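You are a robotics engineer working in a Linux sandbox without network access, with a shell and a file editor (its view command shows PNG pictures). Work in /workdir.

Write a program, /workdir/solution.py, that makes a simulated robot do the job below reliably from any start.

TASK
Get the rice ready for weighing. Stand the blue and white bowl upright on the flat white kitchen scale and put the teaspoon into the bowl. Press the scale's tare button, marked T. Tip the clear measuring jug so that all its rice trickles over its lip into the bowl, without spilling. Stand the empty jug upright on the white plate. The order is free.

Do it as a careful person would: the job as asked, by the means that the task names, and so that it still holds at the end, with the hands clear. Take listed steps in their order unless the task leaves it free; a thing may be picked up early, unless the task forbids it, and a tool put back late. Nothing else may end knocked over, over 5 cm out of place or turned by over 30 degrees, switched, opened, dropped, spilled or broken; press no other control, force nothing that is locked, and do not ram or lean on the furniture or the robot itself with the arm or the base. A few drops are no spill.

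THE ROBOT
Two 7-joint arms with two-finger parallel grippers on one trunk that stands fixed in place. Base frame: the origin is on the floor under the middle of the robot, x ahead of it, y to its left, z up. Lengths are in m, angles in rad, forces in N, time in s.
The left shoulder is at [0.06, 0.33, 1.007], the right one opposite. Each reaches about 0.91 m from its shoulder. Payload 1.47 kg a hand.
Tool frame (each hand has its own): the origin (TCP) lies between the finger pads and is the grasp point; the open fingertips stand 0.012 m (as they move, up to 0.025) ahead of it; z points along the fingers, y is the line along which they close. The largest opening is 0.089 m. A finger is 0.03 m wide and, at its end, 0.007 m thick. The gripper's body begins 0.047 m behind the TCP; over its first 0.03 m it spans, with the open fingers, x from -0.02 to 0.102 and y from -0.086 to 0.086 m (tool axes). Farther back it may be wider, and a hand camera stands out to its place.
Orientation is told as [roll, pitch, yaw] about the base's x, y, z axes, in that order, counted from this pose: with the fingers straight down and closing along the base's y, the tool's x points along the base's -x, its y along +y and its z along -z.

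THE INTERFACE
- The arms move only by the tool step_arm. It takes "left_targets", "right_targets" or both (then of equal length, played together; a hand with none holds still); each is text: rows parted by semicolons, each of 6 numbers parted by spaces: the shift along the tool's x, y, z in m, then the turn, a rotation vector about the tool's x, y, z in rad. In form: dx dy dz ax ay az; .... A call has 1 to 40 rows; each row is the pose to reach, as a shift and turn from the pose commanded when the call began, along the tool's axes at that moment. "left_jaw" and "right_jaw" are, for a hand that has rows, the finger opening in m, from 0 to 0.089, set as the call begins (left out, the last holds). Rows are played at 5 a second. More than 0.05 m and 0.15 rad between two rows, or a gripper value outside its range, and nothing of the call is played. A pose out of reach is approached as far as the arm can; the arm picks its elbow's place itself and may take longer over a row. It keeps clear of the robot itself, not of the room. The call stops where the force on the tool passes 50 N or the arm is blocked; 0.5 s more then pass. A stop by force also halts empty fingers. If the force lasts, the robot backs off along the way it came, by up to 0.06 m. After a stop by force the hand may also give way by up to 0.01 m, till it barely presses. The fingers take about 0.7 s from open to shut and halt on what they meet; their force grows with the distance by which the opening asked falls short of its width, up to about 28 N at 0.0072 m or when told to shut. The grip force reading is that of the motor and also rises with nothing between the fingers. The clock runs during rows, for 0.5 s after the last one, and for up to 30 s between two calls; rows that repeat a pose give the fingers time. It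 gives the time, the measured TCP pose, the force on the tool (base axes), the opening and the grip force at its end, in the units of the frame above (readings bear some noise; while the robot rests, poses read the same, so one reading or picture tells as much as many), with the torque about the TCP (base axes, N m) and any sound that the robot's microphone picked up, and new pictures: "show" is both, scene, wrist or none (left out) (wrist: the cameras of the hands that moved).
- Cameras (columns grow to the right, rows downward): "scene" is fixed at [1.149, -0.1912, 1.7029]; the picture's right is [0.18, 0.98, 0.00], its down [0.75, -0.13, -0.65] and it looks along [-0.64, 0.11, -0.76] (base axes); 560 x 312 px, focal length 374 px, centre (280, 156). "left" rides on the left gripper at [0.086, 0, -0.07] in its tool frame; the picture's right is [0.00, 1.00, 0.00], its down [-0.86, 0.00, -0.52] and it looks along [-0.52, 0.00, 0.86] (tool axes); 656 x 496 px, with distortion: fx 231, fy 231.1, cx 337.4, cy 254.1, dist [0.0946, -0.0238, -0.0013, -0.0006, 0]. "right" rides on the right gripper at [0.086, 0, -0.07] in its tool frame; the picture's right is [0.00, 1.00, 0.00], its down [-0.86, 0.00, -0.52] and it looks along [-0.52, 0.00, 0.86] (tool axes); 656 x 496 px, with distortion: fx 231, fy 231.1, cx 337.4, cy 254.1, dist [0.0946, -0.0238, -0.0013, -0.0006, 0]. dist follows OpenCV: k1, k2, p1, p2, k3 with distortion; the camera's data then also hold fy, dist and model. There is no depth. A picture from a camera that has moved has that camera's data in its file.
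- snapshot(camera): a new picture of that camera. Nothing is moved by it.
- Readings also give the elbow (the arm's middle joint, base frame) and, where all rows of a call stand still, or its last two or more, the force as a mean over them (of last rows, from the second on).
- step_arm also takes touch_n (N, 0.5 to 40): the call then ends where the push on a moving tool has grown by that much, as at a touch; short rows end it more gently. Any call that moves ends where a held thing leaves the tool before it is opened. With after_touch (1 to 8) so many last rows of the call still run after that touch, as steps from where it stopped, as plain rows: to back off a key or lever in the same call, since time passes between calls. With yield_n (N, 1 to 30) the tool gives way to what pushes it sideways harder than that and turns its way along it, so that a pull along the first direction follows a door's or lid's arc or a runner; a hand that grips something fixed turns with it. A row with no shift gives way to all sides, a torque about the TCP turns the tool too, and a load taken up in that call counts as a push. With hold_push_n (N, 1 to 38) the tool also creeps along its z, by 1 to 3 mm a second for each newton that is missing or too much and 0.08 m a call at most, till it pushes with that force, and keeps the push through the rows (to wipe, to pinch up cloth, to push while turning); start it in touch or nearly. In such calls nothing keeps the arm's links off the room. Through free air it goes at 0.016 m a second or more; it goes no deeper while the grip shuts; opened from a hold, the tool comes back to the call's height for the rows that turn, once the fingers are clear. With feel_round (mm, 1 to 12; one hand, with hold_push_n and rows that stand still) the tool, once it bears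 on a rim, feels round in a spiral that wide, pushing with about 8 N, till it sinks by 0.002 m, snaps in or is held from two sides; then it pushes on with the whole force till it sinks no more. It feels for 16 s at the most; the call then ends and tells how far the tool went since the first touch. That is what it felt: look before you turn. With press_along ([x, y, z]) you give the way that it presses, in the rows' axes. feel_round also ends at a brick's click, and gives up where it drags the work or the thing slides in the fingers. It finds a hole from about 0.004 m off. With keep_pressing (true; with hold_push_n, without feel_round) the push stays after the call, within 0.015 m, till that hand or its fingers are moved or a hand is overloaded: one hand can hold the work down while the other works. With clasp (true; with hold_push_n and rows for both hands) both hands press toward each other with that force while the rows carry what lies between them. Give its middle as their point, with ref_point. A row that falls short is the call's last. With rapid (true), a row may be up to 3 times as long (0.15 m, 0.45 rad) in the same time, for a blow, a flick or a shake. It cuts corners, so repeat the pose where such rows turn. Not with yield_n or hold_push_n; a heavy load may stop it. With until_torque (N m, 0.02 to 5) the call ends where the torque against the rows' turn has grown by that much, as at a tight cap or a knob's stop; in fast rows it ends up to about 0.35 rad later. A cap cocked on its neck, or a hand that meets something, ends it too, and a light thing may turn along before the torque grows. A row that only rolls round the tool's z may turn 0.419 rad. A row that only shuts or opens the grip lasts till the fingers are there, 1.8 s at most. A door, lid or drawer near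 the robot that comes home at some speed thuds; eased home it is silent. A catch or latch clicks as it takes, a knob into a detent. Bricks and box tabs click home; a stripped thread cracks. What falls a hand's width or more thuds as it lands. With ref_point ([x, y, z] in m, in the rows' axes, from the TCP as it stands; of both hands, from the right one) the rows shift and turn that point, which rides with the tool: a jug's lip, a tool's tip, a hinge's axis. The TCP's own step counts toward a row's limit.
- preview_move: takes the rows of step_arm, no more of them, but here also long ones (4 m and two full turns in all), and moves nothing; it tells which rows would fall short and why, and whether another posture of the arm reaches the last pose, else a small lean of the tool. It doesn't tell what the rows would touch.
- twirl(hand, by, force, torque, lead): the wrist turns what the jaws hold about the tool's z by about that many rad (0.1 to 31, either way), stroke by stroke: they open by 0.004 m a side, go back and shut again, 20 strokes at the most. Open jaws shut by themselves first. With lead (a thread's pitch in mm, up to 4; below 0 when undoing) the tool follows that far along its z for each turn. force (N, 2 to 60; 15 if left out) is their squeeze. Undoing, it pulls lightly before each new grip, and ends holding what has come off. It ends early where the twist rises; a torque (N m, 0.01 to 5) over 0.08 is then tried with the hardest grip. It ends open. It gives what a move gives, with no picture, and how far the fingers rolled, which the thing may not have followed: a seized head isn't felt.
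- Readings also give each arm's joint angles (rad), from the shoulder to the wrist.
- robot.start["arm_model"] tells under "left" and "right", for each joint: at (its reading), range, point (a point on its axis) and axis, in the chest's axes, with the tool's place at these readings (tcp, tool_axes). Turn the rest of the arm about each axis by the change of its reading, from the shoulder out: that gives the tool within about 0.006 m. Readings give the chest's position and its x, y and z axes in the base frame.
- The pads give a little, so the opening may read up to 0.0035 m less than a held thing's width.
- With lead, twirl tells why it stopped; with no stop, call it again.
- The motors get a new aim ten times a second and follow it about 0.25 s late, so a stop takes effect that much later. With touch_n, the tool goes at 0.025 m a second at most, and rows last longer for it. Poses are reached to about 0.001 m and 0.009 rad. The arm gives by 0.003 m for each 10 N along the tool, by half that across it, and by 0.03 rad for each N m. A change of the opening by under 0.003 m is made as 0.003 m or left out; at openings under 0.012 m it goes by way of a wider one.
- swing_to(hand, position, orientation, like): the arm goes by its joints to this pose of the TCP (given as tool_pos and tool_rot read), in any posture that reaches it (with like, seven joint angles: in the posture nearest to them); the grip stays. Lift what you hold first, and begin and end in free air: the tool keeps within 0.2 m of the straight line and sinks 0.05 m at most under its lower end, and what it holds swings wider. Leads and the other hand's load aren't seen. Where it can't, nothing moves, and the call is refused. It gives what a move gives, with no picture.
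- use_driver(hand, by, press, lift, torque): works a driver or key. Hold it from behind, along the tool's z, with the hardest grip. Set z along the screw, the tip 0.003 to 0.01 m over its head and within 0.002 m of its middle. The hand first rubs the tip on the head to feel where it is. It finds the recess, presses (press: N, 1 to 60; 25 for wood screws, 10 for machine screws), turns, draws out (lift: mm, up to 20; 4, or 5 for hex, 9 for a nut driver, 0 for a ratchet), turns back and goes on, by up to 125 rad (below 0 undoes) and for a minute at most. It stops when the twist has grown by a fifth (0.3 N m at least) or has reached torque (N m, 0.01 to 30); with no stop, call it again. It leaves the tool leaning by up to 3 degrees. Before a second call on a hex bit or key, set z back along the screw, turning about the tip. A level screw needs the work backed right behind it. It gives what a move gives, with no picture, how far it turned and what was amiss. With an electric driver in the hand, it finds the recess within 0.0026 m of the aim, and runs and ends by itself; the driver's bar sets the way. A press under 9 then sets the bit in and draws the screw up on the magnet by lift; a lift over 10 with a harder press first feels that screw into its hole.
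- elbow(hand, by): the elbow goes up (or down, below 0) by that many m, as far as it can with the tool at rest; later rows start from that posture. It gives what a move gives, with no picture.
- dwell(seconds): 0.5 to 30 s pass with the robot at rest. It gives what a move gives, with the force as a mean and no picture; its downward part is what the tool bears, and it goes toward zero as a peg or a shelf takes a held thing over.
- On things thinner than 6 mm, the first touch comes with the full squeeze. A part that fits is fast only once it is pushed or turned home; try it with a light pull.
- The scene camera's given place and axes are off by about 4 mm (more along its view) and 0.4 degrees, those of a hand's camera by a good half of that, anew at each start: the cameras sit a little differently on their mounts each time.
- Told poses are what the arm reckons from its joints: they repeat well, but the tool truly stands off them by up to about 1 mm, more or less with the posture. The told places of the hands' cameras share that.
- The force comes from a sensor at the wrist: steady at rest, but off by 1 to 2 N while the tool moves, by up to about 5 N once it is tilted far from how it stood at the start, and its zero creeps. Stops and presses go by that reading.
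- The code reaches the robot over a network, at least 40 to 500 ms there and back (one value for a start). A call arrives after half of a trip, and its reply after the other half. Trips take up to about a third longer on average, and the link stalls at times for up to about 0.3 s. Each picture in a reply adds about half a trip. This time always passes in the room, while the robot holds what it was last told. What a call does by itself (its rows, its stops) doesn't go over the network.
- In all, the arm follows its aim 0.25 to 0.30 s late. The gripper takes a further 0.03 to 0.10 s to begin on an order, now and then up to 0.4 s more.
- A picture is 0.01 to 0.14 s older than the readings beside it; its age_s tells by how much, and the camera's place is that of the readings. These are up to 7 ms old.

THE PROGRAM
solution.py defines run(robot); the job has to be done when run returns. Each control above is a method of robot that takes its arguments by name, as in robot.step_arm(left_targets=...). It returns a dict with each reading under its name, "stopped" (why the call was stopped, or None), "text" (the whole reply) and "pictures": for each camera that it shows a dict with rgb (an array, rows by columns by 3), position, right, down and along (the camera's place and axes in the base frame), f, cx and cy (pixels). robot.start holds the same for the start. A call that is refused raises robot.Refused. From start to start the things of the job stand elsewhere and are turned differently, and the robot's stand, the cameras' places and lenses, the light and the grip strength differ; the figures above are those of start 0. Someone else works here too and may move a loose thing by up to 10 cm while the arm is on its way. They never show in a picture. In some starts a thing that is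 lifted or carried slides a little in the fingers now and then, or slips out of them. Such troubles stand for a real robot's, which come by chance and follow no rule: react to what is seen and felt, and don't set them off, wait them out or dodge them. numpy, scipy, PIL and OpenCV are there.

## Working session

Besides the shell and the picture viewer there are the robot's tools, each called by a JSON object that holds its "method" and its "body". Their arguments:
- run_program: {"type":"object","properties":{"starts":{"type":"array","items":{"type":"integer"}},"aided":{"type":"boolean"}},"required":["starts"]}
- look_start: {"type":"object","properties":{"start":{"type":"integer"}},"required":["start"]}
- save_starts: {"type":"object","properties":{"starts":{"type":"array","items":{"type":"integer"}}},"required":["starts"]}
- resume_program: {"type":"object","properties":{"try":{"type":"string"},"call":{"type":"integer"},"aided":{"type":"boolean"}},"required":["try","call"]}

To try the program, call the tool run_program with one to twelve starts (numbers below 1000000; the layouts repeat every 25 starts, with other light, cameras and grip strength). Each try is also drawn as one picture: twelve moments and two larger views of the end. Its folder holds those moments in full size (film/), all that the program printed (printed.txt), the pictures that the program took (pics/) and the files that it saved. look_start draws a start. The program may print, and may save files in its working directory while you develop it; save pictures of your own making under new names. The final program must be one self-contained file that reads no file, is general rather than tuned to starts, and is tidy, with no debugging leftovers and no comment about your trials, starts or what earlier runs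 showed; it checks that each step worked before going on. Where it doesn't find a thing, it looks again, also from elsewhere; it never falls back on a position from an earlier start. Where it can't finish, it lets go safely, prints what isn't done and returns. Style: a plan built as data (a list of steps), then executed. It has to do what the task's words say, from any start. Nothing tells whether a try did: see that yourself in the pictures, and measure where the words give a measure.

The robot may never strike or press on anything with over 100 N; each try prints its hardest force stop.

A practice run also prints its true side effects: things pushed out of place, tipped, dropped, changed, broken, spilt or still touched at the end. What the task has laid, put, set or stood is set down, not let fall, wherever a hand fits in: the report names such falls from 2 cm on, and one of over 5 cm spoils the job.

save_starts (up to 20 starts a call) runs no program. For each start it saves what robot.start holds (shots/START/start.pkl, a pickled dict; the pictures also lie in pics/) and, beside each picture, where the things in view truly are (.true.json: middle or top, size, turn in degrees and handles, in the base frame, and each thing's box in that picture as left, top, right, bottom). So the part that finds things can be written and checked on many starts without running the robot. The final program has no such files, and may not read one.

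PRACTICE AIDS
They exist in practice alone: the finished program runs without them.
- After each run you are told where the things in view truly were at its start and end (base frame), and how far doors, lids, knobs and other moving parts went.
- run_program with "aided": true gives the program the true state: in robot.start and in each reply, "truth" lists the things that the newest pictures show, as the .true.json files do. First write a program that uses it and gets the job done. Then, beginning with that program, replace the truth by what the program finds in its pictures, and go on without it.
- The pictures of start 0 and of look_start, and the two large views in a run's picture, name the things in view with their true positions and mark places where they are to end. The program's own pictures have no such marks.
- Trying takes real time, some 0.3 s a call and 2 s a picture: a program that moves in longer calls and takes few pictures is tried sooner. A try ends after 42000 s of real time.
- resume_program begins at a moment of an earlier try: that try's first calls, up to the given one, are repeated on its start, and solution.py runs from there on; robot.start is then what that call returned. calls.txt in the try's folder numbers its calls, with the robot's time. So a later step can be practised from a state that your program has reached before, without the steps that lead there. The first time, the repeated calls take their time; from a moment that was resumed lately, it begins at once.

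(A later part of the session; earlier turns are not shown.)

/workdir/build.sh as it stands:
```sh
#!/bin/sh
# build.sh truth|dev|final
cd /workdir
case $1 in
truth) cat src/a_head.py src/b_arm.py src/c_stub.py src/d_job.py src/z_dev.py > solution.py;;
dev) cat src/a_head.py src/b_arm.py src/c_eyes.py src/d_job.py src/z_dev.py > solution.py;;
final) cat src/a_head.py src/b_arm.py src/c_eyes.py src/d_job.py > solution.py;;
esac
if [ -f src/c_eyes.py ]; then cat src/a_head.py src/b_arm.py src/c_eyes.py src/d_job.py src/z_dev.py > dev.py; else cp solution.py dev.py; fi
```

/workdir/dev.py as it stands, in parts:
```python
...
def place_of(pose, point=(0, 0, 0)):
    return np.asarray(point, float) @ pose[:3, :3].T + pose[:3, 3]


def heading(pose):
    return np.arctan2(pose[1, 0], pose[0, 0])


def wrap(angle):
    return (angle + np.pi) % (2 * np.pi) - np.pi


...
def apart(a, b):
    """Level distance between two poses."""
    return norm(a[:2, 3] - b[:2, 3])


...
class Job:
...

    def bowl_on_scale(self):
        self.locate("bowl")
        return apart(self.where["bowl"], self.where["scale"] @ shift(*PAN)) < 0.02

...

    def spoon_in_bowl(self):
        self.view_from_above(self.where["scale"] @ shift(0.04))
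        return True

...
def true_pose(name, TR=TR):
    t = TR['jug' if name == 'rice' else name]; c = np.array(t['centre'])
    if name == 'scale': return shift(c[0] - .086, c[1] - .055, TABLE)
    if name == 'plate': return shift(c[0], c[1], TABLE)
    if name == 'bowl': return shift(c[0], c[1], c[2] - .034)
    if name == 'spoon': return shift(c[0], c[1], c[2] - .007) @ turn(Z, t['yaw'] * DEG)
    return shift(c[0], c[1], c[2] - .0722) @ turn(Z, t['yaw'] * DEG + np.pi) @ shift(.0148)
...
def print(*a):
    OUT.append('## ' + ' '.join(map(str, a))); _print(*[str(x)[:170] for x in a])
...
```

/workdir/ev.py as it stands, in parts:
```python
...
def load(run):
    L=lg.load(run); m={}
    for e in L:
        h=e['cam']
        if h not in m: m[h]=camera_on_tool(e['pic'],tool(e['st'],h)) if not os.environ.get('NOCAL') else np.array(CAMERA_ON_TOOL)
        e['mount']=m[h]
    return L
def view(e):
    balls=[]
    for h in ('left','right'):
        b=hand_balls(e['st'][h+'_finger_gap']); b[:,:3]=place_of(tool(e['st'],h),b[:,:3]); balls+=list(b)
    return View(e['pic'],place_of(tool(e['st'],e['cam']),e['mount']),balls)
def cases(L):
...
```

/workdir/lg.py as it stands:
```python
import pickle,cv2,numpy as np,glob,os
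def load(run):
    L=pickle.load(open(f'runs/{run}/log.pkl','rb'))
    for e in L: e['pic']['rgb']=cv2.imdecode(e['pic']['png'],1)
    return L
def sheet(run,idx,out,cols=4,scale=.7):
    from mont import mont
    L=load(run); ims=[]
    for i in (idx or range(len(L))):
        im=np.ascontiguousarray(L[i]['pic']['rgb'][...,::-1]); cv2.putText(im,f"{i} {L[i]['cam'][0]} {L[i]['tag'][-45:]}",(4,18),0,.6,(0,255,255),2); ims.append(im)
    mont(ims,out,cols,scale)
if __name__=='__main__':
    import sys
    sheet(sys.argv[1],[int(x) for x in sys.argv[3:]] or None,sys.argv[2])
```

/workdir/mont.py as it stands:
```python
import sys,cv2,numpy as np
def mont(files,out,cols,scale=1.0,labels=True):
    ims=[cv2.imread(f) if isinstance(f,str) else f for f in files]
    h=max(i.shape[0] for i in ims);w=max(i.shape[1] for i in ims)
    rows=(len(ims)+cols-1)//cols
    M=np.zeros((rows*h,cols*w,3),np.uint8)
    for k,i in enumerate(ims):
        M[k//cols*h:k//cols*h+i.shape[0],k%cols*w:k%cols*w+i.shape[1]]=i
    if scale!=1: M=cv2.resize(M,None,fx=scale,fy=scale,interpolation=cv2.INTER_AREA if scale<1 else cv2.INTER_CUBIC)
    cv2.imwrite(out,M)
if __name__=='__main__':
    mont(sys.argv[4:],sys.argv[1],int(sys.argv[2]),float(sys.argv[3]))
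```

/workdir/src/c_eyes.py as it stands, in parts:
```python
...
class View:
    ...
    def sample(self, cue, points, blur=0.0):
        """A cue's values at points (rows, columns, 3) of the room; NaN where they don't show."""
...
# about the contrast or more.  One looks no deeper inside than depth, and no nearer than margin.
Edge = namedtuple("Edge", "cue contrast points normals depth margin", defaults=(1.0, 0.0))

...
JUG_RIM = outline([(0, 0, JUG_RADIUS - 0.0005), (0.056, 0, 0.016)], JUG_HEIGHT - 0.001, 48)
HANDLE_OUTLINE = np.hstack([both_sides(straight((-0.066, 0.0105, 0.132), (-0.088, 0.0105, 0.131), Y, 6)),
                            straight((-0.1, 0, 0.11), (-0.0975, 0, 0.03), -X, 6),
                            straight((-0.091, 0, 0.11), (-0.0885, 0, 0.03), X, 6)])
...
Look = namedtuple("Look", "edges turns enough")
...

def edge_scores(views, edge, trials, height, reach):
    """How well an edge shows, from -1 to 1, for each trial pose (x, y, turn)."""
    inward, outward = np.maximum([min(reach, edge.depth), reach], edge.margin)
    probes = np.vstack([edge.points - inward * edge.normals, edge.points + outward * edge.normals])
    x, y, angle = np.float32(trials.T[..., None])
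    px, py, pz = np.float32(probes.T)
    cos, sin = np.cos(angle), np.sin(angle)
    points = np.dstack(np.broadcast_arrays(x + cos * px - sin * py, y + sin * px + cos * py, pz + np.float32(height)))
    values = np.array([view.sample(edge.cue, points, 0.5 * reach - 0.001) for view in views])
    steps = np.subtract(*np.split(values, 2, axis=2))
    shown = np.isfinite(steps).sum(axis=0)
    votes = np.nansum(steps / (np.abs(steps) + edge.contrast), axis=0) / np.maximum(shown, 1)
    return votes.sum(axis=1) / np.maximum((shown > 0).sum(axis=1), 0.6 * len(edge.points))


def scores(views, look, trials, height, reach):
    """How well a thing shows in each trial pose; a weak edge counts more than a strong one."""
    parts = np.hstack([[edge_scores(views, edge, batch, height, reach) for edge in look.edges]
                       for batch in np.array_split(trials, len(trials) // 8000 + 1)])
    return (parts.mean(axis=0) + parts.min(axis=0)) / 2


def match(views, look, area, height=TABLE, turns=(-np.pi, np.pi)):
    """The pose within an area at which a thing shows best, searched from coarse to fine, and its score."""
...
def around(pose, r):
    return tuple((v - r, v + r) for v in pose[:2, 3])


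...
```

View /workdir/v/a.png

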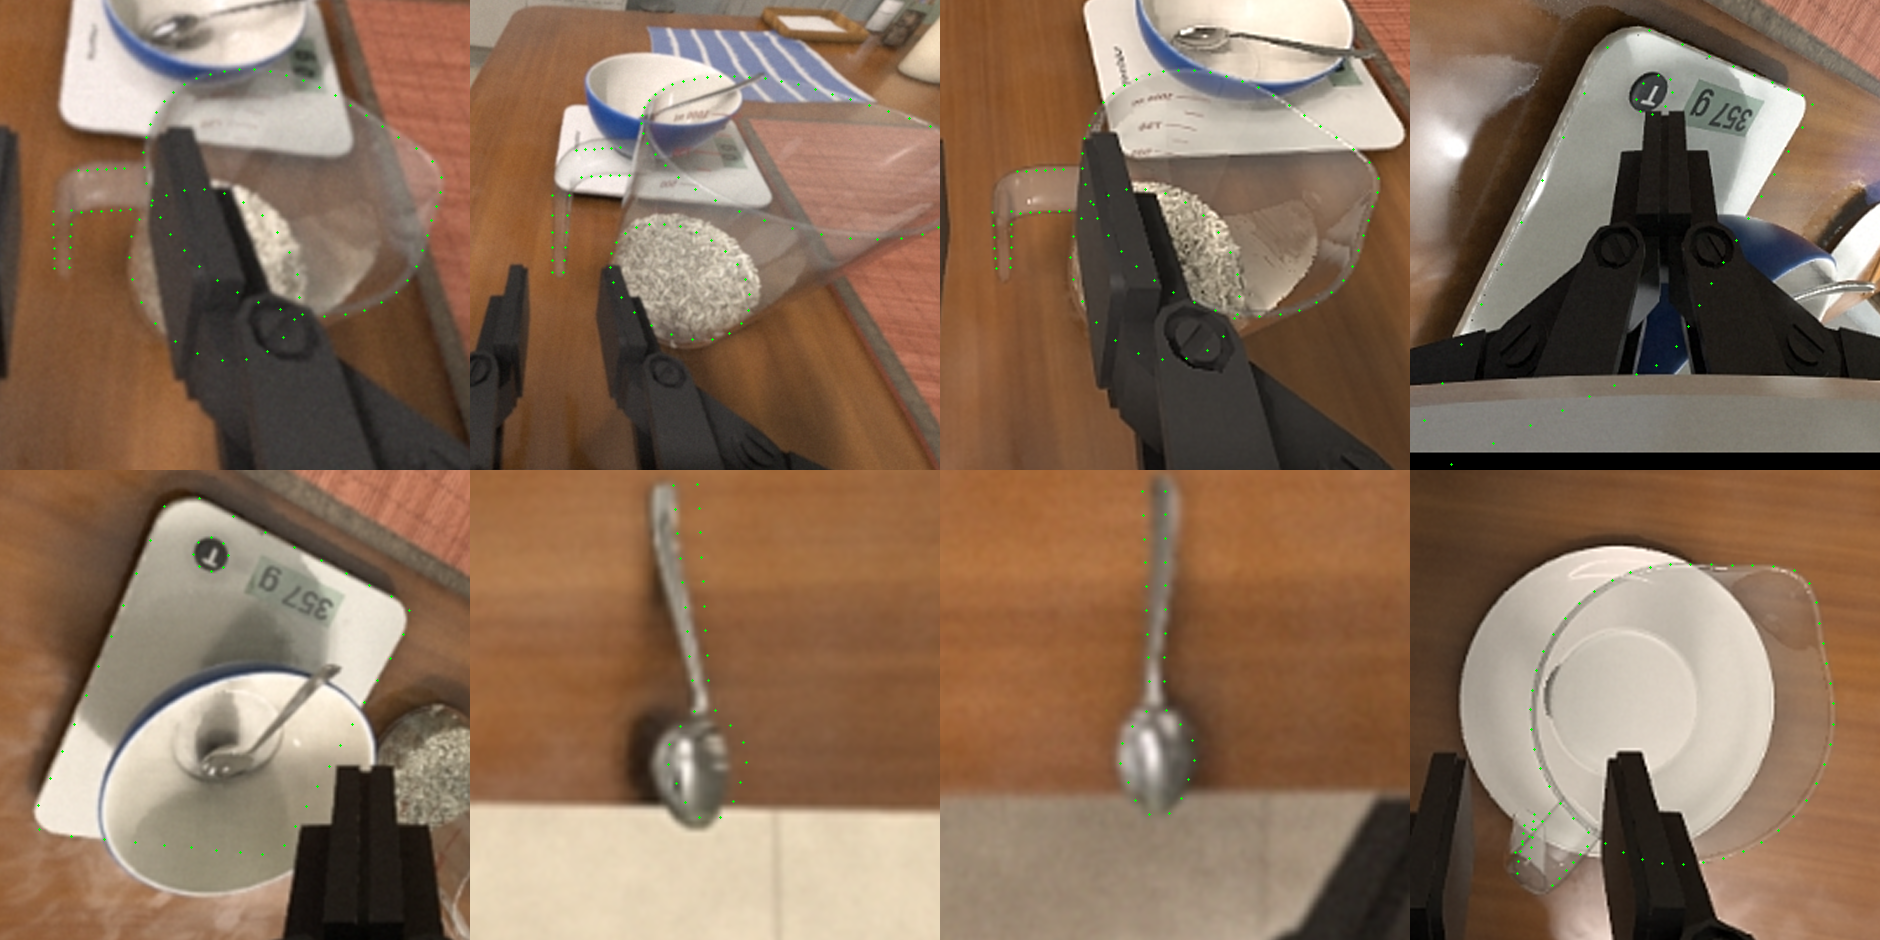

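```bash
cd /workdir; grep -n -B4 -A2 '##' runs/006_start3/trace.txt | cut -c1-260; grep -n 'pour\|move_jug' runs/006_start16/trace.txt | cut -c1-290 | tail -32
```

```text
95-131.9 r pour/take_jug/turn_jug/set_down/feel p[0.6783, -0.073, 0.8989] f[0.1, -0.1, -2.5] m[0.1, -0.03, -0.01] g0.0061 q[0.63, 0.85, -0.39, 1.04, 0.23, 1.32, 0.22] ["stopped in row 5 (right hand): the force on the tool changed by as much as was asked; the c
96-133.3 r pour/take_jug/turn_jug/set_down/let_go/set_jaw p[0.6785, -0.0736, 0.899] f[0.1, -0.2, 0.0] m[0.03, 0.01, 0.01] g0.0358 q[0.63, 0.84, -0.39, 1.04, 0.23, 1.32, 0.21]  
97-135.4 r pour/take_jug/turn_jug/set_down/let_go/move p[0.678, -0.0692, 0.9689] f[0.2, -0.1, -0.1] m[0.01, 0.02, 0.0] g0.0358 q[0.59, 0.87, -0.38, 0.79, 0.22, 1.54, 0.24]  
98-136.6 r pour/take_jug/locate_jug/view_from_above/travel/rise/move p[0.6769, -0.0689, 1.0058] f[0.1, -0.3, 0.1] m[0.05, 0.0, 0.01] g0.0358 q[0.52, 0.98, -0.35, 0.47, 0.23, 1.74, 0.26] ['right hand out of reach, approached as far as the arm can: row 3 (row 3:
99:## pour the rice into the bowl: the right hand fell short of its pose
100-137.7 r pour/take_jug/locate_jug/view_from_above/travel/rise/move p[0.6762, -0.0699, 1.0086] f[0.2, -0.1, -0.1] m[0.02, 0.01, 0.01] g0.0358 q[0.5, 0.97, -0.29, 0.47, 0.17, 1.74, 0.27] ['right hand out of reach, approached as far as the arm can: row 2 (row 
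101:## pour the rice into the bowl: the right hand fell short of its pose
102-138.7 r pour/take_jug/locate_jug/view_from_above/travel/rise/move p[0.6749, -0.0702, 1.0131] f[0.1, 0.1, -0.1] m[-0.01, 0.01, 0.0] g0.0358 q[0.49, 0.99, -0.28, 0.42, 0.17, 1.77, 0.27] ['right hand out of reach, approached as far as the arm can: row 2 (row 
103-141.2 r pour/take_jug/locate_jug/view_from_above/travel p[0.6483, -0.0962, 1.0259] f[-0.2, 0.0, 1.4] m[-0.02, 0.04, -0.01] g0.0358 q[0.41, 0.17, -0.04, 1.89, 0.02, 0.54, -0.01]  
79:101.0 r pour/take_jug/locate_jug/view_from_above/travel p[0.5806, -0.1082, 1.0252] f[0.0, -0.3, 1.7] m[0.0, 0.11, 0.03] g0.0888 q[0.38, -0.05, 0.03, 2.15, 0.01, 0.5, 0.0]  
80:   pic 18 right pour/take_jug/locate_jug/view_from_above 
82:105.2 r pour/take_jug/take/approach/travel p[0.5131, -0.123, 1.0199] f[-1.6, -1.4, 0.5] m[0.01, -0.09, -0.2] g0.0888 q[0.23, 0.02, -0.24, 2.22, 1.34, 1.3, -2.23]  
83:106.8 r pour/take_jug/take/approach/set_jaw p[0.5131, -0.123, 1.0199] f[-1.5, -1.5, 0.6] m[0.0, -0.08, -0.2] g0.03 q[0.23, 0.02, -0.24, 2.22, 1.34, 1.3, -2.23]  
84:   pic 19 right pour/take_jug/take/approach 
86:109.3 r pour/take_jug/take/approach/move p[0.5132, -0.1227, 0.8741] f[-1.6, -1.7, 0.7] m[0.0, -0.07, -0.2] g0.03 q[0.2, 0.34, -0.21, 2.25, 1.49, 1.3, -2.6]  
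87:   pic 20 right pour/take_jug/take/approach 
89:110.6 r pour/take_jug/take/move p[0.5138, -0.1235, 0.8734] f[-1.8, -1.5, 0.5] m[0.01, -0.1, -0.23] g0.03 q[0.19, 0.35, -0.21, 2.24, 1.49, 1.3, -2.6]  
90:114.4 r pour/take_jug/take/feel p[0.5185, -0.0529, 0.8482] f[-1.7, -1.5, 0.6] m[0.0, -0.09, -0.22] g0.03 q[0.28, 0.43, -0.12, 2.19, 1.63, 1.18, -2.62]  
91:116.0 r pour/take_jug/take/set_jaw p[0.5183, -0.0529, 0.8483] f[-2.8, -0.5, 1.9] m[-0.09, -0.12, -0.15] g0.0096 q[0.28, 0.43, -0.11, 2.19, 1.64, 1.18, -2.62]  
92:   pic 21 right pour/take_jug 
93:118.9 r pour/take_jug/carry/move p[0.5199, -0.053, 0.979] f[-1.7, -1.3, -3.6] m[0.02, 0.28, -0.23] g0.0096 q[0.28, 0.13, -0.12, 2.21, 1.49, 1.17, -2.31]  jug [0.601, -0.05, 0.958] y176.0 t3 inhand [-0.019  0.08   0.016]
94:   pic 22 left pour 
95:   pic 23 right pour 
97:122.8 r pour/carry/move p[0.5057, 0.1794, 0.9686] f[-1.7, -1.6, -2.6] m[0.02, 0.34, -0.13] g0.0101 q[0.67, 0.35, 0.15, 1.9, 2.31, 0.42, -2.57]  jug [0.583, 0.156, 0.948] y158.0 t3 inhand [-0.019  0.08   0.016]
98:   pic 24 left pour 
99:   pic 25 right pour 
101:127.6 r pour/carry/move p[0.5789, 0.1545, 1.035] f[-1.5, -1.6, -3.8] m[-0.04, -0.08, -0.21] g0.0096 q[0.4, 0.48, 0.15, 1.67, 1.68, 0.94, -0.96]  jug [0.592, 0.154, 0.952] y154.0 t68 inhand [-0.019  0.08   0.016]
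102:136.9 r pour/carry/move p[0.6504, 0.1278, 1.0402] f[-1.8, -1.2, -3.8] m[-0.12, -0.22, -0.27] g0.0096 q[0.28, 0.72, 0.16, 1.38, 1.66, 1.16, -0.5]  jug [0.627, 0.142, 0.961] y3.0 t95 inhand [-0.019  0.08   0.017]
103:142.3 r pour/carry/move p[0.6966, 0.1107, 1.046] f[-1.7, -1.6, -1.5] m[-0.09, -0.07, -0.24] g0.0096 q[0.23, 0.9, 0.17, 1.14, 1.67, 1.24, -0.19]  jug [0.654, 0.132, 0.977] y-14.0 t111 inhand [-0.018  0.08   0.017]
104:145.1 r pour/carry/move p[0.731, 0.0991, 1.0429] f[-1.8, -1.4, -1.7] m[-0.05, -0.07, -0.24] g0.0096 q[0.21, 1.05, 0.19, 0.93, 1.68, 1.27, 0.04]  jug [0.676, 0.124, 0.984] y-17.0 t122 inhand [-0.018  0.081  0.016]
105:147.2 r pour/wait p[0.7311, 0.099, 1.0432] f[-1.5, -1.5, -1.4] m[-0.1, -0.07, -0.22] g0.0096 q[0.21, 1.05, 0.19, 0.94, 1.68, 1.26, 0.04]  
106:   pic 26 right pour 
107:152.8 r pour/carry/move p[0.5064, 0.1798, 0.9699] f[-1.3, -1.3, -0.2] m[-0.06, 0.13, -0.1] g0.0096 q[0.69, 0.34, 0.13, 1.9, 2.31, 0.41, -2.56]  jug [0.584, 0.156, 0.949] y158.0 t4 inhand [-0.019  0.08   0.016]
110:157.9 r move_jug/carry/move p[0.5618, -0.2551, 0.9686] f[-1.1, -1.3, 0.1] m[-0.05, 0.18, -0.03] g0.0096 q[0.11, 0.01, -0.33, 2.39, 1.6, 1.07, -2.37]  jug [0.634, -0.291, 0.948] y148.0 t3 inhand [-0.019  0.079  0.016]
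111:   pic 29 left move_jug 
112:   pic 30 right move_jug 
114:159.9 r move_jug/carry/move p[0.5611, -0.2539, 0.8895] f[-1.0, -1.1, 0.5] m[-0.11, 0.22, -0.02] g0.0096 q[0.1, 0.21, -0.32, 2.38, 1.72, 1.14, -2.58]  jug [0.634, -0.29, 0.869] y148.0 t4 inhand [-0.019  0.08   0.017]
115:   pic 31 right move_jug 
116:162.2 r move_jug/set_down/feel p[0.5619, -0.2546, 0.861] f[-1.0, -1.2, 0.5] m[-0.07, 0.16, -0.02] g0.0096 q[0.08, 0.3, -0.31, 2.37, 1.77, 1.18, -2.66] ["stopped in row 8 (right hand): the force on the tool changed by as much as was asked; the commanded pose now lies on the row's lin"] 
117:163.6 r move_jug/set_down/let_go/set_jaw p[0.5615, -0.2538, 0.8611] f[-1.2, -1.1, 1.8] m[-0.15, 0.07, -0.05] g0.03 q[0.08, 0.3, -0.31, 2.37, 1.77, 1.17, -2.66]  jug [0.636, -0.293, 0.839] y147.0 t0 FREE
118:165.6 r move_jug/set_down/let_go/move p[0.5221, -0.313, 0.8863] f[-1.1, -1.2, 1.7] m[-0.14, 0.08, -0.02] g0.03 q[-0.02, 0.18, -0.4, 2.45, 1.57, 1.25, -2.62]  
```

```bash
cd /workdir; python - <<'E'
s=open('src/c_eyes.py').read()
s=s.replace('"cue contrast points normals depth margin", defaults=(1.0, 0.0))','"cue contrast points normals depth margin either_way", defaults=(1.0, 0.0, False))')
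a=s.index('def edge_scores'); b=s.index('def scores')
s=s[:a]+'''def edge_scores(views, edge, trials, height, reach):
    """How well an edge shows, from -1 to 1, for each trial pose (x, y, turn)."""
    inward, outward = np.maximum([min(reach, edge.depth), reach], edge.margin)
    offsets = [-inward * edge.normals, outward * edge.normals]
    if edge.either_way:
        offsets += [np.cross(Z, offset) for offset in offsets]
    x, y, angle = np.float32(trials.T[..., None])
    px, py, pz = np.float32(np.vstack(edge.points + offsets).T)
    cos, sin = np.cos(angle), np.sin(angle)
    points = np.dstack(np.broadcast_arrays(x + cos * px - sin * py, y + sin * px + cos * py, pz + np.float32(height)))
    values = np.array([view.sample(edge.cue, points, 0.5 * reach - 0.001) for view in views])
    values = values.reshape(len(views), len(trials), len(offsets), -1)
    steps = values[:, :, 0::2] - values[:, :, 1::2]
    votes = steps / (np.abs(steps) + edge.contrast)
    votes = np.abs(votes[:, :, 0]) - np.abs(votes[:, :, 1]) if edge.either_way else votes[:, :, 0]
    shown = np.isfinite(votes).sum(axis=0)
    votes = np.nansum(votes, axis=0) / np.maximum(shown, 1)
    return votes.sum(axis=1) / np.maximum((shown > 0).sum(axis=1), 0.6 * len(edge.points))


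'''+s[b:]
open('src/c_eyes.py','w').write(s)
E
./build.sh truth; cat > t3.py <<'E'
from ev import *
H=Edge("pale", 0.06, *HANDLE_OUTLINE, depth=0.005)
V={'signed':[Edge("pale", 0.06, *JUG_RIM),H],'uns.06':[Edge("pale", 0.06, *JUG_RIM,either_way=True),H],'uns.03':[Edge("pale", 0.03, *JUG_RIM,either_way=True),H],
 'both':[Edge("pale", 0.04, *JUG_RIM,either_way=True),Edge("pale", 0.06, *JUG_RIM),H]}
for run in sys.argv[1:]:
    L=load(run)
    for i,n,es,r in cases(L):
        if 'jug' not in n or 'survey' in es[0]['tag']: continue
        T=true_pose('jug',es[-1]['truth']); vs=[view(e) for e in es]; h=heading(T); o=f"{run[4:]}:{i} {es[0]['tag'][-22:]:22s}"
        for k,ed in V.items():
            lk=Look(ed,True,0)
            P,s=match(vs,lk,around(T,.001),T[2,3],(h,h)); Q,q=match(vs,lk,around(T,.1),T[2,3])
            o+=f" | {k} {s:.2f} e{apart(P,T)*1e3:.0f} "+('ok  ' if apart(Q,T)<.008 and abs(wrap(heading(Q)-h))<.1 else f'F{q:.2f}')
        print(o)
E
python t3.py 006_start3 006_start7 > /tmp/a.txt & python t3.py 006_start10 006_start16; wait; cat /tmp/a.txt
```

```text
start10:17 te_jug/view_from_above | signed 0.57 e2 ok   | uns.06 0.52 e2 ok   | uns.03 0.48 e2 ok   | both 0.53 e2 ok  
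start10:19 turn_jug/take/approach | signed 0.51 e3 ok   | uns.06 0.50 e3 ok   | uns.03 0.46 e3 ok   | both 0.43 e3 ok  
start10:20 turn_jug/take/approach | signed 0.49 e3 ok   | uns.06 0.50 e4 ok   | uns.03 0.47 e4 ok   | both 0.43 e3 ok  
start10:21 te_jug/view_from_above | signed 0.62 e1 ok   | uns.06 0.49 e3 ok   | uns.03 0.46 e3 ok   | both 0.50 e3 ok  
start10:23 take_jug/take/approach | signed 0.84 e2 ok   | uns.06 0.63 e2 ok   | uns.03 0.60 e1 ok   | both 0.63 e2 ok  
start10:24 take_jug/take/approach | signed 0.41 e2 F0.46 | uns.06 0.46 e4 ok   | uns.03 0.43 e4 ok   | both 0.36 e2 ok  
start10:37 te_jug/view_from_above | signed 0.34 e3 F0.30 | uns.06 0.37 e2 ok   | uns.03 0.36 e2 ok   | both 0.34 e2 ok  
start16:17 te_jug/view_from_above | signed 0.49 e2 ok   | uns.06 0.43 e2 ok   | uns.03 0.41 e2 ok   | both 0.46 e2 ok  
start16:19 take_jug/take/approach | signed 0.49 e1 ok   | uns.06 0.48 e2 ok   | uns.03 0.46 e2 ok   | both 0.41 e1 F0.42
start16:20 take_jug/take/approach | signed 0.53 e3 ok   | uns.06 0.39 e3 ok   | uns.03 0.39 e3 ok   | both 0.34 e1 ok  
start16:33 te_jug/view_from_above | signed 0.38 e4 ok   | uns.06 0.42 e1 ok   | uns.03 0.41 e0 ok   | both 0.38 e3 ok  
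start3:17 te_jug/view_from_above | signed 0.51 e1 ok   | uns.06 0.47 e2 ok   | uns.03 0.44 e2 ok   | both 0.49 e1 ok  
start3:19 turn_jug/take/approach | signed 0.49 e1 ok   | uns.06 0.42 e4 ok   | uns.03 0.40 e2 ok   | both 0.44 e1 ok  
start3:20 turn_jug/take/approach | signed 0.48 e1 ok   | uns.06 0.41 e2 ok   | uns.03 0.38 e2 ok   | both 0.42 e1 ok  
start3:21 te_jug/view_from_above | signed 0.58 e1 ok   | uns.06 0.50 e1 ok   | uns.03 0.46 e1 ok   | both 0.52 e1 ok  
start3:23 take_jug/take/approach | signed 0.57 e1 ok   | uns.06 0.47 e2 ok   | uns.03 0.45 e2 ok   | both 0.46 e2 ok  
start3:24 take_jug/take/approach | signed 0.44 e0 F0.43 | uns.06 0.39 e4 ok   | uns.03 0.40 e4 ok   | both 0.32 e1 ok  
start3:37 te_jug/view_from_above | signed 0.31 e9 F0.33 | uns.06 0.32 e3 F0.33 | uns.03 0.32 e3 F0.32 | both 0.32 e3 ok  
start7:20 te_jug/view_from_above | signed 0.46 e2 ok   | uns.06 0.42 e3 ok   | uns.03 0.40 e3 ok   | both 0.44 e3 ok  
start7:22 take_jug/take/approach | signed 0.44 e2 ok   | uns.06 0.53 e1 ok   | uns.03 0.51 e1 ok   | both 0.41 e2 ok  
start7:23 take_jug/take/approach | signed 0.28 e7 F0.45 | uns.06 0.35 e3 ok   | uns.03 0.36 e3 ok   | both 0.21 e1 F0.26
start7:36 te_jug/view_from_above | signed 0.41 e3 ok   | uns.06 0.42 e3 ok   | uns.03 0.41 e3 ok   | both 0.42 e3 ok  
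```

```bash
cd /workdir; cat > t3.py <<'E'
from ov import *
ims=[]
for run in ['006_start3','006_start7','006_start10','006_start16']:
    L=load(run)
    for e in L:
        if e['tag'].startswith(('bowl_on_scale','spoon_in_bowl')) or (e['tag'].startswith('pour/take_jug/locate_jug') and L[L.index(e)-1]['tag'].startswith('scale')):
            v=view(e); B=true_pose('bowl',e['truth']); u=np.arange(-.09,.09,.001); U,W=np.meshgrid(u,u)
            im=v.sample('dark',place_of(B,np.dstack([U,W,U*0+.05]))); bad=np.isnan(im); im[bad]=np.nanmin(im)
            th=cv2.morphologyEx(im,cv2.MORPH_TOPHAT,cv2.getStructuringElement(2,(15,15)))
            m=(np.hypot(U,W)<.058)
            S=true_pose('spoon',e['truth']); print(run,e['tag'][:14],[(th[m]>t).sum() for t in (.1,.15,.2,.3)],(S[:3,3]-B[:3,3]+(0,0,.007)).round(3),e['truth']['spoon']['yaw'],e['truth']['spoon']['tilt'])
            a=np.clip((-im-4)*160,0,255); b=np.clip(th*600,0,255)*m
            ims.append(cv2.cvtColor(np.vstack([a,b]).astype(np.uint8),cv2.COLOR_GRAY2BGR))
mont(ims,'v/a.png',6,1.6)
E
sed -i 's/L\[L.index(e)-1\]/L[[id(x) for x in L].index(id(e))-1]/' t3.py; python t3.py
```

```text
006_start3 bowl_on_scale/ [np.int64(31), np.int64(0), np.int64(0), np.int64(0)] [-0.163 -0.073 -0.011] -81.0 0
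006_start3 spoon_in_bowl/ [np.int64(1412), np.int64(1151), np.int64(929), np.int64(613)] [ 0.013 -0.022  0.046] 120.0 34
006_start3 pour/take_jug/ [np.int64(918), np.int64(600), np.int64(428), np.int64(237)] [ 0.013 -0.022  0.046] 120.0 34
006_start7 bowl_on_scale/ [np.int64(39), np.int64(0), np.int64(0), np.int64(0)] [-0.187 -0.194 -0.011] -178.0 0
006_start7 spoon_in_bowl/ [np.int64(1382), np.int64(1136), np.int64(969), np.int64(661)] [0.029 0.    0.047] 180.0 34
006_start7 pour/take_jug/ [np.int64(939), np.int64(607), np.int64(394), np.int64(151)] [0.029 0.    0.047] 180.0 34
006_start10 bowl_on_scale/ [np.int64(104), np.int64(3), np.int64(0), np.int64(0)] [-0.191 -0.005 -0.011] 156.0 0
006_start10 spoon_in_bowl/ [np.int64(1363), np.int64(1062), np.int64(821), np.int64(511)] [ 0.018 -0.019  0.046] 137.0 34
006_start10 pour/take_jug/ [np.int64(1372), np.int64(1028), np.int64(756), np.int64(444)] [ 0.018 -0.019  0.046] 137.0 34
006_start16 bowl_on_scale/ [np.int64(168), np.int64(22), np.int64(0), np.int64(0)] [-0.182  0.149 -0.011] -46.0 0
006_start16 spoon_in_bowl/ [np.int64(1488), np.int64(1261), np.int64(1027), np.int64(709)] [ 0.017 -0.019  0.046] 135.0 33
006_start16 pour/take_jug/ [np.int64(1194), np.int64(699), np.int64(447), np.int64(225)] [ 0.017 -0.019  0.046] 135.0 33
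```

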